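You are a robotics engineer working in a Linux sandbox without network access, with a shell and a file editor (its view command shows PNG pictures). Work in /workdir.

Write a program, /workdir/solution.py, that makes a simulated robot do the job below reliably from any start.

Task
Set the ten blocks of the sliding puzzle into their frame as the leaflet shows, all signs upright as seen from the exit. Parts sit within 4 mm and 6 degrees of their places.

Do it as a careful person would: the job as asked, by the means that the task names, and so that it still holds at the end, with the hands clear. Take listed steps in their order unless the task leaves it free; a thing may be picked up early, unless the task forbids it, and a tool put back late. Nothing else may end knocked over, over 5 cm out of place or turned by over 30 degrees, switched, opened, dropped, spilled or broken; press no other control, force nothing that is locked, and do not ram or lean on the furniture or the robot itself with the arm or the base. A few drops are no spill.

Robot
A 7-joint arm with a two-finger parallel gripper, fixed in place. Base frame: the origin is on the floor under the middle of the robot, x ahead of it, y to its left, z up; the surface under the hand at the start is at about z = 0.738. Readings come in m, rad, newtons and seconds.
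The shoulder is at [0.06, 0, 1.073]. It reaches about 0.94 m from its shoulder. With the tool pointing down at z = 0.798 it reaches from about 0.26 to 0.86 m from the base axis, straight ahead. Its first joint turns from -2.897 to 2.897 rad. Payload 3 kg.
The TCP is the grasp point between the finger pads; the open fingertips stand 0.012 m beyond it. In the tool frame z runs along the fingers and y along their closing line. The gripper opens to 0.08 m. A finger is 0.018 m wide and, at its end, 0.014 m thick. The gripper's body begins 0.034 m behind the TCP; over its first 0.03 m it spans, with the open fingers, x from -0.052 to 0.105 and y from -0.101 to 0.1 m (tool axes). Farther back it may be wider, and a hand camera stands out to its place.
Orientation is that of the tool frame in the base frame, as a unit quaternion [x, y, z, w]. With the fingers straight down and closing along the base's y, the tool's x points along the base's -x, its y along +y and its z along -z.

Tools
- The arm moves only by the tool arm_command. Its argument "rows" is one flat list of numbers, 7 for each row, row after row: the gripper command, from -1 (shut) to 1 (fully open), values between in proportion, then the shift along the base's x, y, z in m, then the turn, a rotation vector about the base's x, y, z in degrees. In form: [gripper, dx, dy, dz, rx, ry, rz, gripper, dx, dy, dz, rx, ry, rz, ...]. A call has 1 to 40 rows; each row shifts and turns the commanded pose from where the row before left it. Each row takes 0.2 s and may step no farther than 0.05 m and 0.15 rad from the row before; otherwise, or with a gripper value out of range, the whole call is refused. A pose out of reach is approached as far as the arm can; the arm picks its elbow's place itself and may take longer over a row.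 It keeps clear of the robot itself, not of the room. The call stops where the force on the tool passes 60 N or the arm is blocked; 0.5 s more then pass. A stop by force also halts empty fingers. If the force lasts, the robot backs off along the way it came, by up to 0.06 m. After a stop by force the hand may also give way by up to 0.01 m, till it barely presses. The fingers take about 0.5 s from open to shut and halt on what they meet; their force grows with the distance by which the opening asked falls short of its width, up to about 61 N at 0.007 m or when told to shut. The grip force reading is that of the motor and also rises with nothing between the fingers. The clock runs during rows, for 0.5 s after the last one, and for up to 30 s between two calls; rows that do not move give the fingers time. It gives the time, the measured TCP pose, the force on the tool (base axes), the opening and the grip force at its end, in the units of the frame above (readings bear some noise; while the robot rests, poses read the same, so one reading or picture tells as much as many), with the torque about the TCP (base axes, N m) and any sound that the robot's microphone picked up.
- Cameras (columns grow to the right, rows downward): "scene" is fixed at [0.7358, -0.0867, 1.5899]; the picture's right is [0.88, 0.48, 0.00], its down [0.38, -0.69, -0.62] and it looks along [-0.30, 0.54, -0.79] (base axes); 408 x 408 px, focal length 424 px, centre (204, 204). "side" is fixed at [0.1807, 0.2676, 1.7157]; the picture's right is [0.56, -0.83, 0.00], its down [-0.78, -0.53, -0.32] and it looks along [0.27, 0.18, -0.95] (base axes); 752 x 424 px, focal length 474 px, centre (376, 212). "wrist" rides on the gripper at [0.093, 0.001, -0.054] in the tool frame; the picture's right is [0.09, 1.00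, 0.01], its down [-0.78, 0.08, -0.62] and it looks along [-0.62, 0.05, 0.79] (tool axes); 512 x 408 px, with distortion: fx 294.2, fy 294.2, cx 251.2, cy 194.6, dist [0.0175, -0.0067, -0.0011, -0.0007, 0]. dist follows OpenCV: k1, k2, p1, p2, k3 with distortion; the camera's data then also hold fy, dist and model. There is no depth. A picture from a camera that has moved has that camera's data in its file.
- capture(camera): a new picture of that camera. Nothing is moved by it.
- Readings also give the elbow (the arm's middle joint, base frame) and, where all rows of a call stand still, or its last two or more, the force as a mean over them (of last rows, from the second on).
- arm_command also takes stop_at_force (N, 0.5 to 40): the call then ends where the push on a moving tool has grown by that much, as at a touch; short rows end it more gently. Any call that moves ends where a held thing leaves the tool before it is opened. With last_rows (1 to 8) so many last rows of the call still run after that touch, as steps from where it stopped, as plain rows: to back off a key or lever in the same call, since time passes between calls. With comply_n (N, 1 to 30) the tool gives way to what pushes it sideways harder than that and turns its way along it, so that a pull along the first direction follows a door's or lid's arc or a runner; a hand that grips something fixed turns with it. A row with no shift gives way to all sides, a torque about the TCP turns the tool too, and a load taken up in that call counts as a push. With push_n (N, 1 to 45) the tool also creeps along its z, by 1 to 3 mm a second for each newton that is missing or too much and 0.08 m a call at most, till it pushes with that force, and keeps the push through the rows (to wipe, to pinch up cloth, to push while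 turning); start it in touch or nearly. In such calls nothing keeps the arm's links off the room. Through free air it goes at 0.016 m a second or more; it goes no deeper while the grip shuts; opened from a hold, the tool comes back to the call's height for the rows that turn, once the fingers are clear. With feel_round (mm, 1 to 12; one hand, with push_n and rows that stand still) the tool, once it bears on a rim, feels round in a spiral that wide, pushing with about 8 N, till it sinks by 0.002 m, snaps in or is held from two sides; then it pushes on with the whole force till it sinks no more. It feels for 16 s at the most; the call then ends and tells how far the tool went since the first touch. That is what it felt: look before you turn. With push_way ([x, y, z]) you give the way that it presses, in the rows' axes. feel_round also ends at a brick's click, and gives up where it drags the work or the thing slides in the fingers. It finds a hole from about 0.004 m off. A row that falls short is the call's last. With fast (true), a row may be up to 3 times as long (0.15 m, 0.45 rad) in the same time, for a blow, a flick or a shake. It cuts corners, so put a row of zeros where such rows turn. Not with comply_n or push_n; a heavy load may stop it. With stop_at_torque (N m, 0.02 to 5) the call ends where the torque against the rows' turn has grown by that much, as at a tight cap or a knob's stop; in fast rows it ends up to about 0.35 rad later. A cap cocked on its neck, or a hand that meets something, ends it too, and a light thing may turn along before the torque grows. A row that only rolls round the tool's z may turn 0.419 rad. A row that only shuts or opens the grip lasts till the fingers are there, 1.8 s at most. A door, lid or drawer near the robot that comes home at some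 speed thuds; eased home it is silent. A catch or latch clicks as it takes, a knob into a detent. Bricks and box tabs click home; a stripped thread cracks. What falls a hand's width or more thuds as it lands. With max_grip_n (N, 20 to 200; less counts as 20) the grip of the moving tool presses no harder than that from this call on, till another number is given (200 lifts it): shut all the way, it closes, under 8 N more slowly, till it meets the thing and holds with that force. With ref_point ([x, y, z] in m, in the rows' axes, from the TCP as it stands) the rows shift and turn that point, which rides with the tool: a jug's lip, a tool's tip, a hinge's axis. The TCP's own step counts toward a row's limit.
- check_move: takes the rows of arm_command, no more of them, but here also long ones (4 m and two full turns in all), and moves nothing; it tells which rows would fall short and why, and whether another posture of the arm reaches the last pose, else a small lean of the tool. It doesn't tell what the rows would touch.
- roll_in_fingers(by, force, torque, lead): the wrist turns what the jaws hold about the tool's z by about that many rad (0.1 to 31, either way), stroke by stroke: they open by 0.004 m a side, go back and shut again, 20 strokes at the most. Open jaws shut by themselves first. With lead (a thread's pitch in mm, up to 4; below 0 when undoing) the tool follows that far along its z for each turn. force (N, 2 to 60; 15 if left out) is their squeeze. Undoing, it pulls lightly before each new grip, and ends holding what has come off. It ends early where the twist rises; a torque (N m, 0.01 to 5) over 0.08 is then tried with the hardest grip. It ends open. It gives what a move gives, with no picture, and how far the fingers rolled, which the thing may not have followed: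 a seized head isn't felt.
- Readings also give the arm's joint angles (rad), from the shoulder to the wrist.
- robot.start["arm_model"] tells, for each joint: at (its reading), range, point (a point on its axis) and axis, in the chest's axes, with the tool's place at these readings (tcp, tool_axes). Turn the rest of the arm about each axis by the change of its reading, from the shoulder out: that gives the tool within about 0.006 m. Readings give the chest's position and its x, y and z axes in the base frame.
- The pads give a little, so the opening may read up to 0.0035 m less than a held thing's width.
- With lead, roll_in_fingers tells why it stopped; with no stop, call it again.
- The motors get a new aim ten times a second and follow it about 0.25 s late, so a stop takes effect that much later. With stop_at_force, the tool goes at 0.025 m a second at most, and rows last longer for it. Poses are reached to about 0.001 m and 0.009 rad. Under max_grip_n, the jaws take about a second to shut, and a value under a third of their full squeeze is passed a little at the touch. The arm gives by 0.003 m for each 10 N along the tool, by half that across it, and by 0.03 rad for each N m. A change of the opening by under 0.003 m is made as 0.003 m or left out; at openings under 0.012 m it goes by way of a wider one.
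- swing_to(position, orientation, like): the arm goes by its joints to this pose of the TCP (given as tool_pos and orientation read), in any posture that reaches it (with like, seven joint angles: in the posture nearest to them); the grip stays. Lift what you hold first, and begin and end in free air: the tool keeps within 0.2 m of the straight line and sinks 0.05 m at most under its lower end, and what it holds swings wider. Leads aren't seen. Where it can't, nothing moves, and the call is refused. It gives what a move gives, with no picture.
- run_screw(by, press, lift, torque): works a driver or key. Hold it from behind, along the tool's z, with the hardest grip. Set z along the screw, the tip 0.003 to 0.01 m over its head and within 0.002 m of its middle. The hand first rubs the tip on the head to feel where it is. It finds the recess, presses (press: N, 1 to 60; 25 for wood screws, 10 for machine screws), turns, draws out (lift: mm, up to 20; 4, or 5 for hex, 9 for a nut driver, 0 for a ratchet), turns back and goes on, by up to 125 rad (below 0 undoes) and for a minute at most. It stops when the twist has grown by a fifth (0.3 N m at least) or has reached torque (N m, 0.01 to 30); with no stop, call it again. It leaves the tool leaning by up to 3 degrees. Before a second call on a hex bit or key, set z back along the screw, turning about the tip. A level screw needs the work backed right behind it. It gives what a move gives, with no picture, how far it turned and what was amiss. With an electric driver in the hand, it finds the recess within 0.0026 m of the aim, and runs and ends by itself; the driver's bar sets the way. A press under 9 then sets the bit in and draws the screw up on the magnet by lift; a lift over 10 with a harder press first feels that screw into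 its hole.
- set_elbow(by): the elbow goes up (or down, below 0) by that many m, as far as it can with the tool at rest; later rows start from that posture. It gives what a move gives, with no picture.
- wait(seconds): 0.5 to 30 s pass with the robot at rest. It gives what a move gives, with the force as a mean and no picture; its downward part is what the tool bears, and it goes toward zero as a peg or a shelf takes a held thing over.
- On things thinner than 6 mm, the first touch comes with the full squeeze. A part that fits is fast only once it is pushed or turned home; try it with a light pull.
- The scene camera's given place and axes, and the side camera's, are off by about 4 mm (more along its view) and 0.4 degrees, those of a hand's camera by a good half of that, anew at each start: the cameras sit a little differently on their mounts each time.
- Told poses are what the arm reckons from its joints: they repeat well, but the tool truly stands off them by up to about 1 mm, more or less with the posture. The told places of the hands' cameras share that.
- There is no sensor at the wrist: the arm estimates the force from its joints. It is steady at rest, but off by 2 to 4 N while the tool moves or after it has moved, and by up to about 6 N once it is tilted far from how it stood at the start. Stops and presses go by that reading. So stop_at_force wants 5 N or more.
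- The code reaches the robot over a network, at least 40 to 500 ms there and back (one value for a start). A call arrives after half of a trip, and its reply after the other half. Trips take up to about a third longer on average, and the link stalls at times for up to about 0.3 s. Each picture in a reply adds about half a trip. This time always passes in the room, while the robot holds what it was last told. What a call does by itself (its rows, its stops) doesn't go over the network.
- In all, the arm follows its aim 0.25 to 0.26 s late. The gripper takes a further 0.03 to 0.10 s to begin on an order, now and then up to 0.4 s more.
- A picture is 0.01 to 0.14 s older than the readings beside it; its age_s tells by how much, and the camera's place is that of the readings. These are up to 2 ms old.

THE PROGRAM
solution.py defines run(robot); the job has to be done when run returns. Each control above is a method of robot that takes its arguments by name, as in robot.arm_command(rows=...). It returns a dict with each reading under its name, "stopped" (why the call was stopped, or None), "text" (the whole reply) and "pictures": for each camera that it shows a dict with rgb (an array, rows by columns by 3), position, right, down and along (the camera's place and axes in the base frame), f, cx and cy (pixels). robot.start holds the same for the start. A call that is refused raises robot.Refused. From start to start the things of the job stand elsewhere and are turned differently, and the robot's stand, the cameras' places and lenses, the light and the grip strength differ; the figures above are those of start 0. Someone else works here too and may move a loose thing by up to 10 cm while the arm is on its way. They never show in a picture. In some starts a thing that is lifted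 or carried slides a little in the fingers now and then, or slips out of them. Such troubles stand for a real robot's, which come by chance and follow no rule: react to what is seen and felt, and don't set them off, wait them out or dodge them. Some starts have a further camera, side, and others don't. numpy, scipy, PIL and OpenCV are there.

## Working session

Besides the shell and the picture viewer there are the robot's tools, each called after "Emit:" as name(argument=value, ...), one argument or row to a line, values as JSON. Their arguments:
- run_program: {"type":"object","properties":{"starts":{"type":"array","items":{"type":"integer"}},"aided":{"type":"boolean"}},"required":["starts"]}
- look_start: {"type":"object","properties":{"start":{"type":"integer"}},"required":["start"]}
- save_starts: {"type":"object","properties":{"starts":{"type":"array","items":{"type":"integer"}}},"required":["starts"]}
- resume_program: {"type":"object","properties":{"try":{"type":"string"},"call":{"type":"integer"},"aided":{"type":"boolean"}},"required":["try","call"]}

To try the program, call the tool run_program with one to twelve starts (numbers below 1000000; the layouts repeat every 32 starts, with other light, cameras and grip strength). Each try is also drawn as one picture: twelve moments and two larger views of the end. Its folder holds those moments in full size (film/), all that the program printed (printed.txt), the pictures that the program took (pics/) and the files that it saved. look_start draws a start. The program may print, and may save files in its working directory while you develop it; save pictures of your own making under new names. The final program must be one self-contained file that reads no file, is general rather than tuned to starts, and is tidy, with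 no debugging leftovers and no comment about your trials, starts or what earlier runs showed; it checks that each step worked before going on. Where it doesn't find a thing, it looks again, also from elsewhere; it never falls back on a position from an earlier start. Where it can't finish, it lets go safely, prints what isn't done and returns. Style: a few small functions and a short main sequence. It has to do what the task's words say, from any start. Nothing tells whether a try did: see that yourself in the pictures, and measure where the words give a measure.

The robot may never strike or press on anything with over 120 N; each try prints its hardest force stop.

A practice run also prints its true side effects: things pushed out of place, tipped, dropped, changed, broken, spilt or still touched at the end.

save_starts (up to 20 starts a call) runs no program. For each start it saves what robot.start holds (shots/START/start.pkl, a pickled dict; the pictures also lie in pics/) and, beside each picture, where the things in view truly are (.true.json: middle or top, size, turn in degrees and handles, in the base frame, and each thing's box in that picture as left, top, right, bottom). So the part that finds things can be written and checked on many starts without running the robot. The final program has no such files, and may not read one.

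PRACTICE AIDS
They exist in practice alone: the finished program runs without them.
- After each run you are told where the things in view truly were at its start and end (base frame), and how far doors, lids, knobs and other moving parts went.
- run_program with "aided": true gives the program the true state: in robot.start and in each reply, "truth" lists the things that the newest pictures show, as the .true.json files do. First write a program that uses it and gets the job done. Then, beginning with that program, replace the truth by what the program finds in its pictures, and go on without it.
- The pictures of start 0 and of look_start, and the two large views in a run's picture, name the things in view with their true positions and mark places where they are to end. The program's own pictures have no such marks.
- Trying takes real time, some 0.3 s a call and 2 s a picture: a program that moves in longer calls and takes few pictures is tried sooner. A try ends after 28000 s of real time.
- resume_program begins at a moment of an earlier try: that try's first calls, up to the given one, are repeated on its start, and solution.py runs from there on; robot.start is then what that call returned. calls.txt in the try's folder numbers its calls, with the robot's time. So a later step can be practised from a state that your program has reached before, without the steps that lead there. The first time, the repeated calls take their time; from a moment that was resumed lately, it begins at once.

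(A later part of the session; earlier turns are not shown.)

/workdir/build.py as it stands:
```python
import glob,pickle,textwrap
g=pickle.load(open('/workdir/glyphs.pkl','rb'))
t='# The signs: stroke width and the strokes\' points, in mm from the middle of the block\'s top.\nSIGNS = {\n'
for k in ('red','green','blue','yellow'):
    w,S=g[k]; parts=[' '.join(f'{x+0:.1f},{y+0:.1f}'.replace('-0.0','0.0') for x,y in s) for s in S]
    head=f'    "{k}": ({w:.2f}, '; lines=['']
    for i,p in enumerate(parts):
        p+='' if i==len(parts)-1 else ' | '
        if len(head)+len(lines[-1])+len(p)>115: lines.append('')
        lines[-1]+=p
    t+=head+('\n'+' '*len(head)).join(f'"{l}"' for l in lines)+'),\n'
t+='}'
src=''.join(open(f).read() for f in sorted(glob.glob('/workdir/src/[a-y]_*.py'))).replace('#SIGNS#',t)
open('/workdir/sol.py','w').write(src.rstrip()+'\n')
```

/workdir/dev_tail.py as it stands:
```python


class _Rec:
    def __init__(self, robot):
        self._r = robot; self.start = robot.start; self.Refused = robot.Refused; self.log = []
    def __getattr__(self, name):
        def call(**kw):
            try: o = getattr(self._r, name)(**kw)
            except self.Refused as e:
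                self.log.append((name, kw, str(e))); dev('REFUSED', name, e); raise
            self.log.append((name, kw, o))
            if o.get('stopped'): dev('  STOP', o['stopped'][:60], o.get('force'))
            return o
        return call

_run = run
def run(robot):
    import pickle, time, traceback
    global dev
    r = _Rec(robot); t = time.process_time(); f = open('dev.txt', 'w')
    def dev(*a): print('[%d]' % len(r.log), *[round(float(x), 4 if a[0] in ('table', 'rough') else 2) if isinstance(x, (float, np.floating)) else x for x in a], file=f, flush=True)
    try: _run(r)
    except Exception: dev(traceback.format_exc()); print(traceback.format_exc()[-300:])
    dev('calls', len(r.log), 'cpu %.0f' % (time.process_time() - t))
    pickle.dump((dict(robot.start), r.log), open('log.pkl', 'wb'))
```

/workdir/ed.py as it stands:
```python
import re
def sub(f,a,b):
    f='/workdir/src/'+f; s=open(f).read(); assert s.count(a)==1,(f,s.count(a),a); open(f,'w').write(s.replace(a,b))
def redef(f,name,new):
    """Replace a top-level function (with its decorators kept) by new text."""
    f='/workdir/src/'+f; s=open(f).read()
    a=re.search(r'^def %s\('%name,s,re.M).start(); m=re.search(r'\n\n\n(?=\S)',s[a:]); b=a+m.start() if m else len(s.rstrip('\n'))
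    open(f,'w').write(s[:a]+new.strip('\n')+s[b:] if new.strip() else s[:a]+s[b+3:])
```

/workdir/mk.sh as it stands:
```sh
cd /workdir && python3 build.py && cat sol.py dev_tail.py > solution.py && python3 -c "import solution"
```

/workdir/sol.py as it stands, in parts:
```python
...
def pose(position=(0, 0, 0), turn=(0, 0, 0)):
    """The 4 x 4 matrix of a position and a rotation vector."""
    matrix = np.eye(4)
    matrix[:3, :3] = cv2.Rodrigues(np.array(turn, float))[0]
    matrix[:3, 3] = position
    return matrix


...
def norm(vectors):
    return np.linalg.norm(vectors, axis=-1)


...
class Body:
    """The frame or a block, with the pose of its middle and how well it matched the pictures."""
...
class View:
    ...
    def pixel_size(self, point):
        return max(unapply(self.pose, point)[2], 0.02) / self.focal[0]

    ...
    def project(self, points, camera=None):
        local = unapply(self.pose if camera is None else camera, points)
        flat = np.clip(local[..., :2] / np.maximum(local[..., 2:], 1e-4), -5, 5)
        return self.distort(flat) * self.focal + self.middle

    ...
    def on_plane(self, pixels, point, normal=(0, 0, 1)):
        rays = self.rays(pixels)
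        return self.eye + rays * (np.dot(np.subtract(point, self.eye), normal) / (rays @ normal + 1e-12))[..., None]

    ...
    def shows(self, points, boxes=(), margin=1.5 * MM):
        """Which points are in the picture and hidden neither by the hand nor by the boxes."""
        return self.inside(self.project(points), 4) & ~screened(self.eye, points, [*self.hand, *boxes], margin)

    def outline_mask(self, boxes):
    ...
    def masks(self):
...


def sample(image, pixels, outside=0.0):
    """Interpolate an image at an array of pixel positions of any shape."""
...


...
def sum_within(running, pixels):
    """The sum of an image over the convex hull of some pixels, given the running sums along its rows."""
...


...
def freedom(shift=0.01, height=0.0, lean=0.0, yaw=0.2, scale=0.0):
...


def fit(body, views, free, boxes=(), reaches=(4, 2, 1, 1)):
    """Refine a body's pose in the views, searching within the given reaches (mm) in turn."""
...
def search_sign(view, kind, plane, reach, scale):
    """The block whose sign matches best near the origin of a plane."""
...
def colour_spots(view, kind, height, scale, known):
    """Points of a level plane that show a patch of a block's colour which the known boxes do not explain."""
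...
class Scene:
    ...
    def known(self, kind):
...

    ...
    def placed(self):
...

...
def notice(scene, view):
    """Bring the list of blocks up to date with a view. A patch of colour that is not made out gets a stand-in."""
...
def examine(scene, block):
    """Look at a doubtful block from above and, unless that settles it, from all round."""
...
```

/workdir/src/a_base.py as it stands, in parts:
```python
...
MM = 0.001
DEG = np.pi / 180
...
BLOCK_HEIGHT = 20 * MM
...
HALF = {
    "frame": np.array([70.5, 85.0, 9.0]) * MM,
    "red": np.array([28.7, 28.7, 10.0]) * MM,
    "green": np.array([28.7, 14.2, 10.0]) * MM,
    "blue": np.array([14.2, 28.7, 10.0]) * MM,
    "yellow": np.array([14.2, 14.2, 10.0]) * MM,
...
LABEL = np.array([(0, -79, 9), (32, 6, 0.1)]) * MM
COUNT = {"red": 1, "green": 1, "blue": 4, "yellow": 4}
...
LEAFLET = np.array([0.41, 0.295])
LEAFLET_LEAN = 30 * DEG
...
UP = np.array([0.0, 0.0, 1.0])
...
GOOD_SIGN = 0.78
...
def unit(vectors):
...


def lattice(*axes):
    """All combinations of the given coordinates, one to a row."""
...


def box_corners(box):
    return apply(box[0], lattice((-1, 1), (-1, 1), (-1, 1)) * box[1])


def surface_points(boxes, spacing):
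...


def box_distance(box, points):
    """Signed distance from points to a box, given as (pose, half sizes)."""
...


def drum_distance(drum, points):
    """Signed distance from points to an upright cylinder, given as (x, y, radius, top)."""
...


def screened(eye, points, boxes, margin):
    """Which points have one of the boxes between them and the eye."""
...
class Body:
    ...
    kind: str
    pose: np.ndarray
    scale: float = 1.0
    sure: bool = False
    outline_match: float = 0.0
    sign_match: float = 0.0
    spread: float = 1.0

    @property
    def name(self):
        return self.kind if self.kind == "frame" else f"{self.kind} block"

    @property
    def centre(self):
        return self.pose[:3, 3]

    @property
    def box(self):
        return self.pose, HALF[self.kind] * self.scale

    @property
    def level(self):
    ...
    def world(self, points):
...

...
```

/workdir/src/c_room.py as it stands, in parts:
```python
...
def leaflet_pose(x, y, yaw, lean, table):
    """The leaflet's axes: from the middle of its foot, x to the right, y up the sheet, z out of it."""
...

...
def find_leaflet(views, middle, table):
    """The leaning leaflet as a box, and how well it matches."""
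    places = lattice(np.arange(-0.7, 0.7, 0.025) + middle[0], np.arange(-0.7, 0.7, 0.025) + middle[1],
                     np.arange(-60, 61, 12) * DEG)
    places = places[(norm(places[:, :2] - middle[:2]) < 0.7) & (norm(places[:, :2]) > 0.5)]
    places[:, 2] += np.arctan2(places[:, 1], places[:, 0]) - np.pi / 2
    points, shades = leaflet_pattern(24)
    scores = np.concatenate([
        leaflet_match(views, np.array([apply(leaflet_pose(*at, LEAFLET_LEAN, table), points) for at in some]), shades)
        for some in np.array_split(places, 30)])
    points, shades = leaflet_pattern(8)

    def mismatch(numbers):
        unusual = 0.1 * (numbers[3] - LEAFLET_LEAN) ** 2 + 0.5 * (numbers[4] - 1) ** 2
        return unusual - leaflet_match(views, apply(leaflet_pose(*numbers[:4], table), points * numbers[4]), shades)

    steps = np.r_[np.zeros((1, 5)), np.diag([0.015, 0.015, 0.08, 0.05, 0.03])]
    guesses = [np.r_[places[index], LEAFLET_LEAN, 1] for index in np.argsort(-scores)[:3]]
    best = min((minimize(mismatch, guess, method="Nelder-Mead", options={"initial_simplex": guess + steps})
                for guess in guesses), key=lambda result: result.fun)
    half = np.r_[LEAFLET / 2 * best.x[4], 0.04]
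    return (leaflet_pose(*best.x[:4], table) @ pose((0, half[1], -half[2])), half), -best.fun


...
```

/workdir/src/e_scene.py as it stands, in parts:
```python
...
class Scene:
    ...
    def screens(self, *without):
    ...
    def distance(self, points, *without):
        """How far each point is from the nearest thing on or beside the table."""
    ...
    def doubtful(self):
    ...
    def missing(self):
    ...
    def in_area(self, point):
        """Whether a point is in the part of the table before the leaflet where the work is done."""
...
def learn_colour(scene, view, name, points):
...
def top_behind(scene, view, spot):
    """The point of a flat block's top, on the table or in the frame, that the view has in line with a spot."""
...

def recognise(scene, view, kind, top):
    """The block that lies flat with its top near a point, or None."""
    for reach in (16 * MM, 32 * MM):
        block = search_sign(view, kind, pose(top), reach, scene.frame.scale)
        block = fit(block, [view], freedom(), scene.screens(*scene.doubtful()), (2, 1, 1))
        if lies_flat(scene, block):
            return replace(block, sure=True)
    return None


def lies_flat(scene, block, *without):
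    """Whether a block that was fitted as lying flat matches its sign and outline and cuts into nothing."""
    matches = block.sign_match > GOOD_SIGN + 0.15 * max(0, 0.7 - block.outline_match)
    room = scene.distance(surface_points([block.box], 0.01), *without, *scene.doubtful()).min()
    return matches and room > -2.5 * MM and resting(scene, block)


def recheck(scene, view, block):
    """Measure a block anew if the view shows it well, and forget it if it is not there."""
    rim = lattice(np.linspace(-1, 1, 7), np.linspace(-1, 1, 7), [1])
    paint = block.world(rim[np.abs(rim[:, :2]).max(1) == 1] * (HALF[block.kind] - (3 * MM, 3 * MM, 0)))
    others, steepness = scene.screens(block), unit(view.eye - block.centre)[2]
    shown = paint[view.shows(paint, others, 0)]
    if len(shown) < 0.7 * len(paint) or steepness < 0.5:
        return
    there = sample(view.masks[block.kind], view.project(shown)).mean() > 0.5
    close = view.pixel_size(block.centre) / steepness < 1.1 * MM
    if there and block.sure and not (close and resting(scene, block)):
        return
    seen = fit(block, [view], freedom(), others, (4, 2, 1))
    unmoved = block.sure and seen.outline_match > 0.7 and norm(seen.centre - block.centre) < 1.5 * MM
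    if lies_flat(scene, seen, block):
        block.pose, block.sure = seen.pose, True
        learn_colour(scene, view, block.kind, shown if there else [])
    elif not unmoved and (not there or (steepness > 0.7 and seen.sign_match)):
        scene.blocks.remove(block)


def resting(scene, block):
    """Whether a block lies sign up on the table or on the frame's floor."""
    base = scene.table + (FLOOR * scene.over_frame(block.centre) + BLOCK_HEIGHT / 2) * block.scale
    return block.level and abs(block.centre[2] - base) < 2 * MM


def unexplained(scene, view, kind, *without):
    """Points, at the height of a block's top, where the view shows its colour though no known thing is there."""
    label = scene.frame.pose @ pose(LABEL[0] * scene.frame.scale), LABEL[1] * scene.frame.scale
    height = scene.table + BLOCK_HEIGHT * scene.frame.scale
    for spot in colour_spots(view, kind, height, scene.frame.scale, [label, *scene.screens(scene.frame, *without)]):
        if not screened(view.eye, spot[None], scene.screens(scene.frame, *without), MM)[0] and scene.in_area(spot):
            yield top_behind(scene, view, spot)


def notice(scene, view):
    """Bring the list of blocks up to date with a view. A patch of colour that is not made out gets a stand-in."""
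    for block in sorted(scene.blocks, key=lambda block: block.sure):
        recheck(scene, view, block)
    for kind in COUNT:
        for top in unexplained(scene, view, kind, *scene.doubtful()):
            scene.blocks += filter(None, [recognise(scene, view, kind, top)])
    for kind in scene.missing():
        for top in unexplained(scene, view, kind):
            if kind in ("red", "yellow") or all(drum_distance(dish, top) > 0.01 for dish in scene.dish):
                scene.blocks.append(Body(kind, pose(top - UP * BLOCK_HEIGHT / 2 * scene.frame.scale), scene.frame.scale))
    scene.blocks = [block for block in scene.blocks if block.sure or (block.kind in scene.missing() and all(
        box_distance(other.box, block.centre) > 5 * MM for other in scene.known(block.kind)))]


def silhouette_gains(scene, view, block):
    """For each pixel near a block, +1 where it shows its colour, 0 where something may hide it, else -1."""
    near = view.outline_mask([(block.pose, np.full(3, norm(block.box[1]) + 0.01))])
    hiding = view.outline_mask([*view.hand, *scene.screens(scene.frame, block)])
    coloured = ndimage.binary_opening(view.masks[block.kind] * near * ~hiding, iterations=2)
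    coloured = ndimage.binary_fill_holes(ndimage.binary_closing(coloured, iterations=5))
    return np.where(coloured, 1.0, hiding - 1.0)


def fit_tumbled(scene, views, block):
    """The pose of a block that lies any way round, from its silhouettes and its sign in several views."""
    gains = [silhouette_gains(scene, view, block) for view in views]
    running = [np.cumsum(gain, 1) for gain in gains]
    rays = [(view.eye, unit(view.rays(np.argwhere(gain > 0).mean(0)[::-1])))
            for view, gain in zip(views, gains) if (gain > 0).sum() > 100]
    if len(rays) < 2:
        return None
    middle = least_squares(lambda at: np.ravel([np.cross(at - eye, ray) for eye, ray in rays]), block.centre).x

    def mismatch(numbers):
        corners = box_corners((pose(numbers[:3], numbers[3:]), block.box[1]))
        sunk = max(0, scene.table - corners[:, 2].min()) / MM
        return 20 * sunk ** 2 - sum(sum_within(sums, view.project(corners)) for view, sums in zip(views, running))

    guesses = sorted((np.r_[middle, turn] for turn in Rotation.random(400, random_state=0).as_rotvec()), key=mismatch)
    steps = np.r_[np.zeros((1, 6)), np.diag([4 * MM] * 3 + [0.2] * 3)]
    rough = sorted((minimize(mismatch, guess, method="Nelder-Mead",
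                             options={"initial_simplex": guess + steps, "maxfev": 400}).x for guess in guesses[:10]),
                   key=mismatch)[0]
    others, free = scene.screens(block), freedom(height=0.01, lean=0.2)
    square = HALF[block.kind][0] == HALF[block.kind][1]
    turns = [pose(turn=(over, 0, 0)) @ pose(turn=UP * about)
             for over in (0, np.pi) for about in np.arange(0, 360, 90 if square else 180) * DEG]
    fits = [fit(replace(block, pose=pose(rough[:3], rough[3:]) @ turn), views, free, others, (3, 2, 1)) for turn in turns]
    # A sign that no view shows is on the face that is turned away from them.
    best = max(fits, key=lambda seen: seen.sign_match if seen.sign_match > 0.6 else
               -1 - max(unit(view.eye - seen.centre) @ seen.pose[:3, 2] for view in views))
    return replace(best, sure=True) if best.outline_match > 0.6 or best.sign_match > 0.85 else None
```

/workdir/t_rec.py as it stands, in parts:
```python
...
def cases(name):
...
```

Emit:
run_program(
  starts=[64,65,67,69,70,71,72,73,74,75,76,77],
  aided=true,
)

```text
start 64: the program ran to its end; ended at 487 s after 280 calls; force stops 0; side effects: none; picture: runs/017_start64/film.png
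truly, at the start (base frame, m): puzzle frame middle [0.53, 0.399, 0.747], turned -27.0 degrees; big red block middle [0.407, 0.285, 0.748], turned -139.0 degrees; wide green block middle [0.373, 0.687, 0.748], turned 43.0 degrees; long blue block middle [0.443, 0.579, 0.748], turned -130.0 degrees; long blue block middle [0.538, 0.543, 0.748], turned -29.0 degrees; long blue block middle [0.304, 0.285, 0.748], turned -143.0 degrees; long blue block middle [0.33, 0.474, 0.748], turned -162.0 degrees; small yellow block middle [0.543, 0.226, 0.748], turned -45.0 degrees; small yellow block middle [0.707, 0.426, 0.748], turned -98.0 degrees; small yellow block middle [0.612, 0.187, 0.748], turned 27.0 degrees; small yellow block middle [0.674, 0.473, 0.748], turned 42.0 degrees
truly, at the end (base frame, m): puzzle frame middle [0.531, 0.4, 0.747], turned -27.0 degrees; big red block middle [0.551, 0.439, 0.758], turned -27.0 degrees; wide green block middle [0.578, 0.39, 0.762], turned -118.0 degrees; long blue block middle [0.434, 0.488, 0.752], turned -174.0 degrees; long blue block middle [0.538, 0.543, 0.748], turned -29.0 degrees; long blue block middle [0.304, 0.285, 0.748], turned -143.0 degrees; long blue block middle [0.54, 0.316, 0.766], turned 22.0 degrees; small yellow block middle [0.521, 0.396, 0.758], turned 44.0 degrees; small yellow block middle [0.707, 0.426, 0.748], turned -98.0 degrees; small yellow block middle [0.481, 0.384, 0.758], turned 21.0 degrees; small yellow block middle [0.274, 0.417, 0.752], turned -125.0 degrees; drip dish middle [0.742, 0.159, 0.748], turned -78.0 degrees; leaflet middle [0.772, 0.594, 0.871], turned -51.0 degrees; small tea glass middle [0.867, 0.316, 0.768], turned 0.0 degrees

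start 65: the program ran to its end; ended at 418 s after 261 calls; force stops 0; side effects: none; picture: runs/017_start65/film.png
truly, at the start (base frame, m): puzzle frame middle [0.504, 0.15, 0.758], turned -91.0 degrees; big red block middle [0.562, 0.359, 0.759], turned -54.0 degrees; wide green block middle [0.656, 0.461, 0.759], turned 0.0 degrees; long blue block middle [0.84, 0.355, 0.759], turned -113.0 degrees; long blue block middle [0.655, 0.196, 0.759], turned 112.0 degrees; long blue block middle [0.788, 0.497, 0.759], turned 144.0 degrees; long blue block middle [0.837, 0.126, 0.759], turned 158.0 degrees; small yellow block middle [0.747, 0.397, 0.759], turned -79.0 degrees; small yellow block middle [0.777, 0.122, 0.759], turned -119.0 degrees; small yellow block middle [0.732, 0.262, 0.759], turned -144.0 degrees; small yellow block middle [0.685, 0.372, 0.759], turned -13.0 degrees; drip dish middle [0.72, -0.156, 0.76], turned -104.0 degrees; small tea glass middle [0.814, -0.035, 0.777], turned -106.0 degrees
truly, at the end (base frame, m): puzzle frame middle [0.506, 0.15, 0.758], turned -91.0 degrees; big red block middle [0.549, 0.15, 0.769], turned -91.0 degrees; wide green block middle [0.507, 0.152, 0.769], turned -91.0 degrees; long blue block middle [0.493, 0.193, 0.769], turned -91.0 degrees; long blue block middle [0.548, 0.192, 0.769], turned -91.0 degrees; long blue block middle [0.493, 0.109, 0.769], turned -91.0 degrees; long blue block middle [0.548, 0.107, 0.769], turned -91.0 degrees; small yellow block middle [0.548, 0.131, 0.788], turned 114.0 degrees; small yellow block middle [0.478, 0.155, 0.773], turned 176.0 degrees; small yellow block middle [0.728, 0.183, 0.759], turned -144.0 degrees; small yellow block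 middle [0.383, 0.145, 0.763], turned -34.0 degrees; small tea glass middle [0.814, -0.035, 0.777], turned -106.0 degrees; drip dish middle [0.72, -0.156, 0.76], turned -104.0 degrees; leaflet middle [1.01, 0.196, 0.875], turned -90.0 degrees; small tea glass middle [0.88, -0.111, 0.777], turned -117.0 degrees

start 67: the program ran to its end; ended at 504 s after 273 calls; force stops 0; side effects: puzzle block is still touched; picture: runs/017_start67/film.png
truly, at the start (base frame, m): puzzle frame middle [0.521, 0.539, 0.748], turned -54.0 degrees; big red block middle [0.397, 0.757, 0.749], turned -153.0 degrees; wide green block middle [0.602, 0.34, 0.749], turned 39.0 degrees; long blue block middle [0.335, 0.599, 0.749], turned -29.0 degrees; long blue block middle [0.57, 0.392, 0.749], turned -54.0 degrees; long blue block middle [0.336, 0.481, 0.749], turned -74.0 degrees; long blue block middle [0.409, 0.616, 0.749], turned -144.0 degrees; small yellow block middle [0.29, 0.379, 0.749], turned -10.0 degrees; small yellow block middle [0.677, 0.485, 0.749], turned -131.0 degrees; small yellow block middle [0.265, 0.693, 0.749], turned 155.0 degrees; small yellow block middle [0.698, 0.366, 0.749], turned -58.0 degrees
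truly, at the end (base frame, m): puzzle frame middle [0.521, 0.539, 0.748], turned -54.0 degrees; big red block middle [0.56, 0.567, 0.76], turned -54.0 degrees; wide green block middle [0.522, 0.54, 0.76], turned -54.0 degrees; long blue block middle [0.511, 0.586, 0.803], turned 99.0 degrees; long blue block middle [0.507, 0.499, 0.765], turned 100.0 degrees; long blue block middle [0.422, 0.522, 0.769], turned -85.0 degrees; long blue block middle [0.526, 0.574, 0.781], turned 165.0 degrees; small yellow block middle [0.487, 0.575, 0.764], turned 35.0 degrees; small yellow block middle [0.677, 0.485, 0.749], turned -131.0 degrees; small yellow block middle [0.486, 0.479, 0.76], turned 126.0 degrees; small yellow block middle [0.698, 0.366, 0.749], turned -58.0 degrees; leaflet middle [0.739, 0.736, 0.866], turned -42.0 degrees; small tea glass middle [0.825, 0.473, 0.767], turned -62.0 degrees; small tea glass middle [0.88, 0.372, 0.767], turned -60.0 degrees

start 69: the program ran to its end; ended at 554 s after 312 calls; force stops 0; side effects: none; picture: runs/017_start69/film.png
truly, at the start (base frame, m): puzzle frame middle [0.45, 0.543, 0.744], turned -45.0 degrees; big red block middle [0.343, 0.782, 0.745], turned 62.0 degrees; wide green block middle [0.405, 0.723, 0.745], turned 21.0 degrees; long blue block middle [0.585, 0.613, 0.745], turned 102.0 degrees; long blue block middle [0.381, 0.29, 0.745], turned -103.0 degrees; long blue block middle [0.612, 0.436, 0.745], turned -28.0 degrees; long blue block middle [0.176, 0.681, 0.745], turned -160.0 degrees; small yellow block middle [0.291, 0.467, 0.745], turned 99.0 degrees; small yellow block middle [0.509, 0.269, 0.745], turned -116.0 degrees; small yellow block middle [0.553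, 0.369, 0.745], turned -143.0 degrees; small yellow block middle [0.323, 0.578, 0.745], turned 61.0 degrees
truly, at the end (base frame, m): puzzle frame middle [0.451, 0.543, 0.744], turned -45.0 degrees; big red block middle [0.48, 0.575, 0.755], turned -45.0 degrees; wide green block middle [0.452, 0.543, 0.755], turned -45.0 degrees; long blue block middle [0.421, 0.488, 0.76], turned 10.0 degrees; long blue block middle [0.511, 0.544, 0.755], turned -45.0 degrees; long blue block middle [0.451, 0.604, 0.755], turned -45.0 degrees; long blue block middle [0.411, 0.564, 0.755], turned -45.0 degrees; small yellow block middle [0.449, 0.551, 0.774], turned 14.0 degrees; small yellow block middle [0.597, 0.437, 0.749], turned -165.0 degrees; small yellow block middle [0.454, 0.354, 0.745], turned -178.0 degrees; small yellow block middle [0.375, 0.603, 0.749], turned -2.0 degrees; leaflet middle [0.662, 0.762, 0.863], turned -44.0 degrees; drip dish middle [0.66, 0.265, 0.746], turned -78.0 degrees; small tea glass middle [0.799, 0.493, 0.763], turned -70.0 degrees; small tea glass middle [0.831, 0.391, 0.763], turned -71.0 degrees

start 70: the program ran to its end; ended at 328 s after 219 calls; force stops 0; side effects: none; picture: runs/017_start70/film.png
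truly, at the start (base frame, m): puzzle frame middle [0.666, 0.069, 0.752], turned 83.0 degrees; big red block middle [0.635, -0.088, 0.753], turned -25.0 degrees; wide green block middle [0.589, 0.176, 0.753], turned 2.0 degrees; long blue block middle [0.773, 0.225, 0.753], turned -118.0 degrees; long blue block middle [0.486, -0.037, 0.753], turned 178.0 degrees; long blue block middle [0.779, -0.026, 0.753], turned 175.0 degrees; long blue block middle [0.791, -0.134, 0.753], turned -12.0 degrees; small yellow block middle [0.7, 0.3, 0.753], turned -22.0 degrees; small yellow block middle [0.818, 0.105, 0.753], turned 76.0 degrees; small yellow block middle [0.479, 0.139, 0.753], turned -64.0 degrees; small yellow block middle [0.709, -0.112, 0.753], turned 109.0 degrees
truly, at the end (base frame, m): puzzle frame middle [0.666, 0.069, 0.752], turned 83.0 degrees; big red block middle [0.636, -0.06, 0.753], turned -20.0 degrees; wide green block middle [0.662, 0.073, 0.771], turned -117.0 degrees; long blue block middle [0.773, 0.225, 0.753], turned -118.0 degrees; long blue block middle [0.653, 0.158, 0.762], turned -3.0 degrees; long blue block middle [0.779, -0.026, 0.753], turned 175.0 degrees; long blue block middle [0.72, 0.049, 0.768], turned -109.0 degrees; small yellow block middle [0.7, 0.3, 0.753], turned -22.0 degrees; small yellow block middle [0.611, 0.04, 0.762], turned 164.0 degrees; small yellow block middle [0.479, 0.139, 0.753], turned -64.0 degrees; small yellow block middle [0.642, 0.036, 0.762], turned -52.0 degrees; leaflet middle [0.951, 0.073, 0.87], turned -85.0 degrees; small tea glass middle [0.757, -0.207, 0.774], turned -52.0 degrees

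start 71: the program ran to its end; ended at 496 s after 284 calls; force stops 0; side effects: none; picture: runs/017_start71/film.png
truly, at the start (base frame, m): puzzle frame middle [0.634, 0.089, 0.741], turned -40.0 degrees; big red block middle [0.672, 0.27, 0.742], turned -49.0 degrees; wide green block middle [0.817, 0.245, 0.742], turned -164.0 degrees; long blue block middle [0.587, 0.311, 0.742], turned -141.0 degrees; long blue block middle [0.783, 0.056, 0.742], turned 152.0 degrees; long blue block middle [0.782, 0.434, 0.742], turned -140.0 degrees; long blue block middle [0.769, 0.328, 0.742], turned 41.0 degrees; small yellow block middle [0.806, 0.167, 0.742], turned -12.0 degrees; small yellow block middle [0.565, 0.215, 0.742], turned -33.0 degrees; small yellow block middle [0.479, 0.286, 0.742], turned -13.0 degrees; small yellow block middle [0.427, -0.078, 0.742], turned -169.0 degrees
truly, at the end (base frame, m):

start 72: the program ran to its end; ended at 515 s after 295 calls; force stops 0; side effects: none; picture: runs/017_start72/film.png
truly, at the start (base frame, m): puzzle frame middle [0.42, 0.556, 0.743], turned -38.0 degrees; big red block middle [0.297, 0.822, 0.744], turned 65.0 degrees; wide green block middle [0.2, 0.717, 0.744], turned -53.0 degrees; long blue block middle [0.225, 0.574, 0.744], turned 146.0 degrees; long blue block middle [0.368, 0.376, 0.744], turned -19.0 degrees; long blue block middle [0.591, 0.568, 0.744], turned 174.0 degrees; long blue block middle [0.438, 0.714, 0.744], turned 92.0 degrees; small yellow block middle [0.516, 0.482, 0.744], turned 78.0 degrees; small yellow block middle [0.33, 0.444, 0.744], turned 52.0 degrees; small yellow block middle [0.26, 0.49, 0.744],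 turned -178.0 degrees; small yellow block middle [0.545, 0.393, 0.744], turned -85.0 degrees
truly, at the end (base frame, m): puzzle frame middle [0.421, 0.557, 0.743], turned -38.0 degrees; big red block middle [0.449, 0.595, 0.754], turned -38.0 degrees; wide green block middle [0.424, 0.557, 0.754], turned -38.0 degrees; long blue block middle [0.385, 0.516, 0.754], turned 34.0 degrees; long blue block middle [0.368, 0.376, 0.744], turned -19.0 degrees; long blue block middle [0.453, 0.444, 0.755], turned 67.0 degrees; long blue block middle [0.438, 0.714, 0.744], turned 92.0 degrees; small yellow block middle [0.352, 0.465, 0.748], turned -21.0 degrees; small yellow block middle [0.373, 0.577, 0.759], turned -31.0 degrees; small yellow block middle [0.44, 0.395, 0.748], turned 11.0 degrees; small yellow block middle [0.489, 0.565, 0.759], turned -137.0 degrees; drip dish middle [0.697, 0.314, 0.743], turned -44.0 degrees; leaflet middle [0.605, 0.794, 0.858], turned -39.0 degrees

start 73: the program ran to its end; ended at 403 s after 259 calls; force stops 0; side effects: none; picture: runs/017_start73/film.png
truly, at the start (base frame, m): puzzle frame middle [0.449, 0.496, 0.747], turned -33.0 degrees; big red block middle [0.561, 0.601, 0.748], turned -125.0 degrees; wide green block middle [0.631, 0.563, 0.748], turned 133.0 degrees; long blue block middle [0.587, 0.467, 0.748], turned -130.0 degrees; long blue block middle [0.578, 0.338, 0.748], turned 46.0 degrees; long blue block middle [0.708, 0.399, 0.748], turned 112.0 degrees; long blue block middle [0.268, 0.441, 0.748], turned 20.0 degrees; small yellow block middle [0.325, 0.262, 0.748], turned 111.0 degrees; small yellow block middle [0.195, 0.367, 0.748], turned -77.0 degrees; small yellow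 block middle [0.458, 0.348, 0.748], turned -61.0 degrees; small yellow block middle [0.323, 0.395, 0.748], turned -32.0 degrees
truly, at the end (base frame, m): puzzle frame middle [0.449, 0.496, 0.747], turned -33.0 degrees; big red block middle [0.473, 0.533, 0.758], turned -33.0 degrees; wide green block middle [0.631, 0.563, 0.748], turned 133.0 degrees; long blue block middle [0.446, 0.53, 0.778], turned 91.0 degrees; long blue block middle [0.37, 0.646, 0.748], turned -74.0 degrees; long blue block middle [0.41, 0.501, 0.758], turned 155.0 degrees; long blue block middle [0.511, 0.48, 0.766], turned 37.0 degrees; small yellow block middle [0.34, 0.446, 0.752], turned -117.0 degrees; small yellow block middle [0.475, 0.415, 0.766], turned 81.0 degrees; small yellow block middle [0.458, 0.348, 0.748], turned -61.0 degrees; small yellow block middle [0.323, 0.395, 0.748], turned -32.0 degrees; leaflet middle [0.658, 0.718, 0.863], turned -38.0 degrees

start 74: the program ran to its end; ended at 536 s after 321 calls; force stops 0; side effects: none; picture: runs/017_start74/film.png
truly, at the start (base frame, m): puzzle frame middle [0.482, 0.507, 0.759], turned -48.0 degrees; big red block middle [0.575, 0.407, 0.76], turned -47.0 degrees; wide green block middle [0.385, 0.68, 0.76], turned -137.0 degrees; long blue block middle [0.327, 0.299, 0.76], turned -73.0 degrees; long blue block middle [0.565, 0.614, 0.76], turned 74.0 degrees; long blue block middle [0.406, 0.371, 0.76], turned 62.0 degrees; long blue block middle [0.709, 0.427, 0.76], turned 140.0 degrees; small yellow block middle [0.387, 0.616, 0.76], turned -135.0 degrees; small yellow block middle [0.471, 0.318, 0.76], turned 168.0 degrees; small yellow block middle [0.319, 0.487, 0.76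], turned -113.0 degrees; small yellow block middle [0.638, 0.479, 0.76], turned -87.0 degrees; drip dish middle [0.721, 0.23, 0.76], turned 3.0 degrees
truly, at the end (base frame, m): puzzle frame middle [0.482, 0.508, 0.759], turned -48.0 degrees; big red block middle [0.518, 0.538, 0.77], turned -47.0 degrees; wide green block middle [0.484, 0.507, 0.77], turned -48.0 degrees; long blue block middle [0.291, 0.512, 0.76], turned -152.0 degrees; long blue block middle [0.524, 0.413, 0.77], turned 50.0 degrees; long blue block middle [0.485, 0.572, 0.77], turned -47.0 degrees; long blue block middle [0.347, 0.573, 0.76], turned 125.0 degrees; small yellow block middle [0.439, 0.603, 0.764], turned 40.0 degrees; small yellow block middle [0.457, 0.331, 0.76], turned 128.0 degrees; small yellow block middle [0.411, 0.503, 0.774], turned 35.0 degrees; small yellow block middle [0.409, 0.461, 0.779], turned -75.0 degrees; drip dish middle [0.721, 0.23, 0.76], turned 3.0 degrees; small tea glass middle [0.819, 0.472, 0.775], turned -29.0 degrees; small tea glass middle [0.844, 0.388, 0.775], turned -36.0 degrees
truly, parts that move: room door lever turns from 0 (shut) to 40 (open) degrees: -0 at the start, -0 to -0 on the way, -0 at the end
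Setback: the red block is not where it was.

start 75: the program ran to its end; ended at 565 s after 293 calls; force stops 0; side effects: puzzle block is still touched; picture: runs/017_start75/film.png
truly, at the start (base frame, m): puzzle frame middle [0.493, 0.483, 0.741], turned -29.0 degrees; big red block middle [0.625, 0.567, 0.742], turned -56.0 degrees; wide green block middle [0.409, 0.598, 0.742], turned -113.0 degrees; long blue block middle [0.3, 0.359, 0.742], turned 123.0 degrees; long blue block middle [0.355, 0.544, 0.742], turned -11.0 degrees; long blue block middle [0.543, 0.628, 0.742], turned 90.0 degrees; long blue block middle [0.434, 0.687, 0.742], turned 43.0 degrees; small yellow block middle [0.648, 0.345, 0.742], turned 65.0 degrees; small yellow block middle [0.287, 0.544, 0.742], turned -117.0 degrees; small yellow block middle [0.679, 0.441, 0.742], turned 47.0 degrees; small yellow block middle [0.613, 0.234, 0.742], turned 22.0 degrees
truly, at the end (base frame, m): puzzle frame middle [0.44, 0.417, 0.741], turned -31.0 degrees; big red block middle [0.463, 0.452, 0.752], turned -31.0 degrees; wide green block middle [0.437, 0.421, 0.751], turned -31.0 degrees; long blue block middle [0.522, 0.385, 0.751], turned -125.0 degrees; long blue block middle [0.427, 0.474, 0.752], turned -31.0 degrees; long blue block middle [0.444, 0.432, 0.791], turned -35.0 degrees; long blue block middle [0.446, 0.383, 0.755], turned 153.0 degrees; small yellow block middle [0.463, 0.419, 0.772], turned 52.0 degrees; small yellow block middle [0.387, 0.399, 0.752], turned 75.0 degrees; small yellow block middle [0.563, 0.312, 0.742], turned -76.0 degrees; small yellow block middle [0.469, 0.348, 0.759], turned 80.0 degrees; small tea glass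 middle [0.788, 0.427, 0.761], turned -7.0 degrees; leaflet middle [0.729, 0.665, 0.858], turned -40.0 degrees; small tea glass middle [0.817, 0.345, 0.761], turned -19.0 degrees; drip dish middle [0.792, 0.198, 0.743], turned 13.0 degrees

start 76: the program ran to its end; ended at 443 s after 263 calls; force stops 0; side effects: none; picture: runs/017_start76/film.png
truly, at the start (base frame, m): puzzle frame middle [0.487, 0.39, 0.739], turned 134.0 degrees; big red block middle [0.736, 0.306, 0.74], turned 68.0 degrees; wide green block middle [0.402, 0.655, 0.74], turned 100.0 degrees; long blue block middle [0.599, 0.441, 0.74], turned -139.0 degrees; long blue block middle [0.601, 0.179, 0.74], turned 85.0 degrees; long blue block middle [0.544, 0.557, 0.74], turned -1.0 degrees; long blue block middle [0.274, 0.458, 0.74], turned -148.0 degrees; small yellow block middle [0.654, 0.471, 0.74], turned 171.0 degrees; small yellow block middle [0.623, 0.583, 0.74], turned -150.0 degrees; small yellow block middle [0.629, 0.251, 0.74], turned -106.0 degrees; small yellow block middle [0.639, 0.372, 0.74], turned 52.0 degrees
truly, at the end (base frame, m): puzzle frame middle [0.486, 0.39, 0.739], turned 134.0 degrees; big red block middle [0.455, 0.361, 0.75], turned 134.0 degrees; wide green block middle [0.486, 0.391, 0.75], turned 134.0 degrees; long blue block middle [0.485, 0.333, 0.75], turned 134.0 degrees; long blue block middle [0.427, 0.391, 0.75], turned 134.0 degrees; long blue block middle [0.466, 0.429, 0.75], turned 134.0 degrees; long blue block middle [0.526, 0.371, 0.75], turned 134.0 degrees; small yellow block middle [0.492, 0.47, 0.758], turned 70.0 degrees; small yellow block middle [0.53, 0.527, 0.744], turned -88.0 degrees;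 small yellow block middle [0.441, 0.38, 0.769], turned 11.0 degrees; small yellow block middle [0.334, 0.476, 0.74], turned 14.0 degrees; small tea glass middle [0.829, 0.338, 0.761], turned -90.0 degrees; leaflet middle [0.823, 0.631, 0.858], turned -44.0 degrees; small tea glass middle [0.915, 0.344, 0.761], turned -36.0 degrees; drip dish middle [0.852, 0.155, 0.74], turned -57.0 degrees
Setback: the green block slipped out of the fingers.

start 77: the program ran to its end; ended at 454 s after 266 calls; force stops 0; side effects: none; picture: runs/017_start77/film.png
truly, at the start (base frame, m): puzzle frame middle [0.498, 0.454, 0.74], turned -51.0 degrees; big red block middle [0.269, 0.602, 0.741], turned 141.0 degrees; wide green block middle [0.52, 0.269, 0.741], turned -150.0 degrees; long blue block middle [0.457, 0.707, 0.741], turned -54.0 degrees; long blue block middle [0.377, 0.513, 0.741], turned 45.0 degrees; long blue block middle [0.773, 0.364, 0.741], turned -61.0 degrees; long blue block middle [0.601, 0.592, 0.741], turned 145.0 degrees; small yellow block middle [0.668, 0.355, 0.741], turned -86.0 degrees; small yellow block middle [0.524, 0.612, 0.741], turned 76.0 degrees; small yellow block middle [0.432, 0.314, 0.741], turned -45.0 degrees; small yellow block middle [0.692, 0.281, 0.741], turned -59.0 degrees
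truly, at the end (base frame, m): puzzle frame middle [0.498, 0.454, 0.74], turned -51.0 degrees; big red block middle [0.564, 0.399, 0.754], turned 10.0 degrees; wide green block middle [0.52, 0.269, 0.741], turned -150.0 degrees; long blue block middle [0.457, 0.707, 0.741], turned -54.0 degrees; long blue block middle [0.457, 0.531, 0.745], turned -60.0 degrees; long blue block middle [0.39, 0.374, 0.745], turned 121.0 degrees; long blue block middle [0.435, 0.547, 0.745], turned -155.0 degrees; small yellow block middle [0.498, 0.485, 0.75], turned -13.0 degrees; small yellow block middle [0.524, 0.612, 0.741], turned 76.0 degrees; small yellow block middle [0.481, 0.449, 0.75], turned 78.0 degrees; small yellow block middle [0.418, 0.566, 0.745], turned 4.0 degrees; leaflet middle [0.747, 0.644, 0.858], turned -48.0 degrees
```

```bash
cd /workdir && sh mk.sh && cat > t_tum.py <<'EOF'
"""Offline check of examine() on the collected drops."""
import sys,glob,pickle,time,numpy as np,sol
from multiprocessing import Pool
def mk(cls,d):
    o=cls.__new__(cls); o.__dict__.update(d); return o
def load(f):
    for i,(b,k,c,V,T,A) in enumerate(pickle.load(open(f,'rb'))):
        s=mk(sol.Scene,b); s.arm=mk(sol.Arm,b['arm']); s.frame=mk(sol.Body,b['frame']); s.blocks=[mk(sol.Body,x) for x in b['blocks'] if x['sure']]
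        W=[]
        for v in V:
            v=mk(sol.View,v); v.rgb=v.rgb.astype(np.float32); v.bright=v.rgb.mean(-1); v.colours=s.colours; W.append(v)
        yield f.split('start')[1].split('/')[0]+'.%d'%i,s,k,c,W,T,A
def one(f):
    out=[]
    for name,s,k,c,W,T,A in load(f):
        if len(sys.argv)>1 and name not in sys.argv[1:]: continue
        t=time.time(); it=iter(W[1:]); sol.look_at=lambda *a:next(it); n0=len(s.placed())
        s.last_had=c; sol.notice(s,W[0])
        def got():
            B=[b for b in s.known(k) if sol.norm(b.centre-T['centre'])<0.025]
            return min(B,key=lambda b:sol.norm(b.centre-T['centre'])) if B else None
        stage='wide'
        if not got():
            try: sol.examine(s,sol.Body(k,sol.pose(c),s.frame.scale))
            except StopIteration: pass
            stage='top' if len(list(it)) else 'all'
        b=got()
        if b:
            e=sol.norm(b.centre-T['centre'])*1e3; tl=np.degrees(np.arccos(np.clip(b.pose[2,2],-1,1))); ok=e<2.5 and abs(tl-T['tilt'])<6
            r='%s e%.1f tilt %.0f sign %.2f out %.2f'%('ok' if ok else 'WRONG',e,tl,b.sign_match,b.outline_match)
        else: r='NONE'; ok=False
        out.append((ok,stage,'%s %s t%d h%d %s %s %s %.0fs'%(name,k,T['tilt'],round((T['centre'][2]-s.table)*1e3),stage,r,'LOST' if len(s.placed())<n0 else '',time.time()-t)))
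    return out
if __name__=='__main__':
    R=sum(Pool(2).map(one,sorted(glob.glob('runs/*/cases.pkl')),1),[])
    for ok,st,l in R:
        if not ok or 'LOST' in l or len(sys.argv)>1: print(l)
    open('v/tum.txt','w').write('\n'.join(l for _,_,l in R))
    print(sum(r[0] for r in R),'of',len(R),{s:sum(r[1]==s for r in R) for s in('wide','top','all')})
EOF
export OMP_NUM_THREADS=1 OPENBLAS_NUM_THREADS=1; time python3 t_tum.py
```

```text
64.1 green t22 h23 wide WRONG e4.4 tilt 0 sign 0.89 out 0.49  1s
65.2 yellow t0 h39 top NONE LOST 2s
67.2 blue t0 h43 all NONE  4s
67.4 yellow t20 h25 wide WRONG e5.0 tilt 0 sign 0.90 out 0.71  1s
69.0 yellow t0 h38 top NONE  1s
69.2 yellow t0 h38 all NONE LOST 5s
69.4 yellow t0 h38 all NONE LOST 5s
70.3 green t22 h28 wide WRONG e10.1 tilt 0 sign 0.92 out 0.65  1s
70.4 blue t22 h19 wide WRONG e10.5 tilt 0 sign 0.85 out 0.68  2s
72.2 yellow t23 h25 wide WRONG e5.9 tilt 0 sign 0.88 out 0.55  1s
72.6 yellow t90 h14 all NONE  3s
73.3 blue t0 h40 all NONE  3s
73.4 blue t0 h28 all ok e0.3 tilt 0 sign 0.98 out 1.00 LOST 11s
75.0 yellow t0 h37 top NONE  1s
75.2 blue t158 h18 all ok e1.3 tilt 158 sign 0.00 out 1.00 LOST 5s
75.5 yellow t0 h37 top NONE  1s
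76.2 yellow t180 h37 top NONE  1s
77.6 blue t90 h14 wide WRONG e19.2 tilt 91 sign 0.71 out 0.91  1s
46 of 62 {'wide': 18, 'top': 6, 'all': 38}
real	1m43.913s
user	3m11.376s
sys	0m0.573s
```

```bash
cd /workdir && python3 - <<'EOF'
from ed import *
redef('e_scene.py','recognise','''
def recognise(scene, view, kind, top):
    """The block that lies flat with its top near a point, or None."""
    for reach in (16 * MM, 32 * MM):
        block = search_sign(view, kind, pose(top), reach, scene.frame.scale)
        block = fit(block, [view], freedom(), scene.screens(*scene.doubtful()), (2, 1, 1))
        if lies_flat(scene, view, block):
            return replace(block, sure=True)
    return None


def leaning_fits(block, views, boxes, reaches):
    """Fits that begin with the block leaning to each of its sides, its sign staying where it is."""
    to_sign = pose(UP * block.box[1][2])
    poses = [block.pose @ to_sign @ pose(turn=np.multiply(axis, 18 * DEG)) @ np.linalg.inv(to_sign)
             for axis in ((1, 0, 0), (-1, 0, 0), (0, 1, 0), (0, -1, 0))]
    return [fit(replace(block, pose=at), views, freedom(height=0.01, lean=0.2), boxes, reaches) for at in poses]
''')
redef('e_scene.py','lies_flat','''
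def lies_flat(scene, view, block, *without):
    """Whether a block fitted as lying flat matches the view, better than a leaning one, and cuts into nothing."""
    without = *without, *scene.doubtful()
    matches = block.sign_match > GOOD_SIGN + 0.15 * max(0, 0.7 - block.outline_match)
    room = scene.distance(surface_points([block.box], 0.01), *without).min()
    if not (matches and room > -2.5 * MM and resting(scene, block)):
        return False
    return block.match > 1.85 or all(other.match < block.match + 0.15 or other.pose[2, 2] > np.cos(6 * DEG)
                                     for other in leaning_fits(block, [view], scene.screens(*without), (4, 2, 1, 1)))
''')
sub('a_base.py','''    @property
    def box(self):''','''    @property
    def match(self):
        return self.outline_match + self.sign_match

    @property
    def box(self):''')
redef('e_scene.py','recheck','''
def recheck(scene, view, block):
    """Measure a block anew if the view shows it well, and forget it if it is not there."""
    rim = lattice(np.linspace(-1, 1, 7), np.linspace(-1, 1, 7), [1])
    paint = block.world(rim[np.abs(rim[:, :2]).max(1) == 1] * (HALF[block.kind] - (3 * MM, 3 * MM, 0)))
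    others, steepness = scene.screens(block), unit(view.eye - block.centre)[2]
    shown = paint[view.shows(paint, others, 0)]
    if len(shown) < 0.7 * len(paint) or steepness < 0.5:
        return
    there = sample(view.masks[block.kind], view.project(shown)).mean() > 0.5
    close = view.pixel_size(block.centre) / steepness < 1.1 * MM
    if there and block.sure and (covered(scene, view, block) or not (close and resting(scene, block))):
        return
    seen = fit(block, [view], freedom(), others, (4, 2, 1))
    unmoved = block.sure and seen.outline_match > 0.7 and norm(seen.centre - block.centre) < 1.5 * MM
    if lies_flat(scene, view, seen, block):
        block.pose, block.sure = seen.pose, True
        learn_colour(scene, view, block.kind, shown if there else [])
    elif not unmoved and (not there or (steepness > 0.7 and seen.sign_match)):
        scene.blocks.remove(block)


def covered(scene, view, block):
    """Whether the colour of another, missing block shows on a block's top."""
    top = view.project(block.world(lattice(*[np.linspace(-0.9, 0.9, 12)] * 2, [1]) * HALF[block.kind]))
    return any(sample(view.masks[kind], top).mean() > 0.1 for kind in scene.missing() if kind != block.kind)
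''')
redef('e_scene.py','unexplained','''
def unexplained(scene, view, kind, *without):
    """Points, at the height of a block's top, where the view shows its colour though no known thing is there."""
    label = scene.frame.pose @ pose(LABEL[0] * scene.frame.scale), LABEL[1] * scene.frame.scale
    height = scene.table + BLOCK_HEIGHT * scene.frame.scale
    for spot in colour_spots(view, kind, height, scene.frame.scale, [label, *scene.screens(scene.frame, *without)]):
        if not screened(view.eye, spot[None], scene.screens(scene.frame, *without), MM)[0] and scene.in_area(spot):
            yield top_behind(scene, view, spot)
''')
redef('e_scene.py','notice','''
def notice(scene, view):
    """Bring the list of blocks up to date with a view. A patch of colour that is not made out gets a stand-in."""
    for block in sorted(scene.blocks, key=lambda block: block.sure):
        recheck(scene, view, block)
    for kind in COUNT:
        for top in unexplained(scene, view, kind, *scene.doubtful()):
            scene.blocks += filter(None, [recognise(scene, view, kind, top)])
    for kind in scene.missing():
        for top in unexplained(scene, view, kind, *(block for block in scene.blocks if block.kind != kind)):
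            if kind in ("red", "yellow") or all(drum_distance(dish, top) > 0.01 for dish in scene.dish):
                scene.blocks.append(Body(kind, pose(top - UP * BLOCK_HEIGHT / 2), scene.frame.scale))
    scene.blocks = [block for block in scene.blocks if block.sure or (block.kind in scene.missing() and all(
        box_distance(other.box, block.centre) > 5 * MM for other in scene.known(block.kind)))]
''')
redef('e_scene.py','silhouette_gains','''
def silhouette_gains(scene, view, block):
    """For each pixel near a block, +1 where it shows its colour, 0 where it is dark or may be hidden, else -1."""
    near = view.outline_mask([(block.pose, np.full(3, norm(block.box[1]) + 0.015))])
    alike = view.outline_mask([*view.hand, *scene.leaflet, *(other.box for other in scene.known(block.kind))])
    coloured = ndimage.binary_opening(view.masks[block.kind] * near * ~alike, iterations=2)
    coloured = ndimage.binary_fill_holes(ndimage.binary_closing(coloured, iterations=5))
    hiding = view.outline_mask([*view.hand, *scene.screens(scene.frame, block)])
    return np.select([coloured, alike, hiding | (view.bright < 0.3)], [1.0, 0.0, -0.2], -1.0)
''')
redef('e_scene.py','fit_tumbled','''
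def poses_by_silhouette(scene, views, block):
    """Poses in which a block would cover its colour in the views."""
    gains = [silhouette_gains(scene, view, block) for view in views]
    running = [np.cumsum(gain, 1) for gain in gains]
    rays = [(view.eye, unit(view.rays(np.argwhere(gain > 0).mean(0)[::-1])))
            for view, gain in zip(views, gains) if (gain > 0).sum() > 100]
    if len(rays) < 2:
        return []
    middle = least_squares(lambda at: np.ravel([np.cross(at - eye, ray) for eye, ray in rays]), block.centre).x

    def mismatch(numbers):
        corners = box_corners((pose(numbers[:3], numbers[3:]), block.box[1]))
        sunk = max(0, scene.table - corners[:, 2].min()) / MM
        return 20 * sunk ** 2 - sum(sum_within(sums, view.project(corners)) for view, sums in zip(views, running))

    guesses = sorted((np.r_[middle, turn] for turn in Rotation.random(400, random_state=0).as_rotvec()), key=mismatch)
    best = min((descend(mismatch, guess, [4 * MM] * 3 + [0.2] * 3) for guess in guesses[:10]), key=mismatch)
    return [pose(best[:3], best[3:]) @ pose(turn=turn) for turn in Rotation.create_group("O").as_rotvec()
            if np.abs(np.abs(pose(turn=turn)[:3, :3]) @ block.box[1] - block.box[1]).max() < 8 * MM]


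def fit_tumbled(scene, views, block):
    """A block that lies any way round, from a view from above and others from the sides; or None."""
    others, free = scene.screens(*scene.doubtful()), freedom(height=0.01, lean=0.2)
    fits = [fit(replace(block, pose=at), views, free, others, (5, 3, 1))
            for at in poses_by_silhouette(scene, views, block)]
    for height in (0.03, 0.04, 0.05):
        top = views[0].on_plane(views[0].project(block.centre), UP * (scene.table + height))
        flat = search_sign(views[0], block.kind, pose(top), 25 * MM, block.scale)
        fits += leaning_fits(flat, views, others, (8, 5, 3, 1))

    def merit(seen):
        """A sign that no view shows has to be on a face that is turned away from them."""
        facing = max(unit(view.eye - seen.centre) @ seen.pose[:3, 2] for view in views)
        return seen.outline_match + (seen.sign_match / 2 if seen.sign_match > 0.65 else -0.2 * facing)

    best = fit(max(fits, key=merit), views, free, others, (2, 1, 1))
    return replace(best, sure=True) if best.outline_match > 0.75 or best.match > 1.45 else None
''')
sub('a_base.py','''def box_corners(box):''','''def descend(cost, guess, steps):
    """A minimum of a function near a guess, searched for with first steps of the given sizes."""
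    simplex = guess + np.r_[np.zeros((1, len(steps))), np.diag(steps)]
    return minimize(cost, guess, method="Nelder-Mead", options={"initial_simplex": simplex, "maxfev": 600}).x


def box_corners(box):''')
sub('c_room.py','''    steps = np.r_[np.zeros((1, 5)), np.diag([0.015, 0.015, 0.08, 0.05, 0.03])]
    guesses = [np.r_[places[index], LEAFLET_LEAN, 1] for index in np.argsort(-scores)[:3]]
    best = min((minimize(mismatch, guess, method="Nelder-Mead", options={"initial_simplex": guess + steps})
                for guess in guesses), key=lambda result: result.fun)
    half = np.r_[LEAFLET / 2 * best.x[4], 0.04]
    return (leaflet_pose(*best.x[:4], table) @ pose((0, half[1], -half[2])), half), -best.fun
''','''    guesses = [np.r_[places[index], LEAFLET_LEAN, 1] for index in np.argsort(-scores)[:3]]
    best = min((descend(mismatch, guess, [0.015, 0.015, 0.08, 0.05, 0.03]) for guess in guesses), key=mismatch)
    half = np.r_[LEAFLET / 2 * best[4], 0.04]
    return (leaflet_pose(*best[:4], table) @ pose((0, half[1], -half[2])), half), -mismatch(best)
''')
EOF
sh mk.sh; export OMP_NUM_THREADS=1 OPENBLAS_NUM_THREADS=1; time python3 t_tum.py
```

```text
71.0 yellow t155 h25 all WRONG e5.8 tilt 116 sign 0.00 out 0.76  9s
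72.6 yellow t90 h14 all NONE  14s
77.6 blue t90 h14 wide WRONG e19.2 tilt 91 sign 0.71 out 0.91  1s
59 of 62 {'wide': 13, 'top': 1, 'all': 48}
real	4m13.069s
user	7m35.960s
sys	0m0.553s
```

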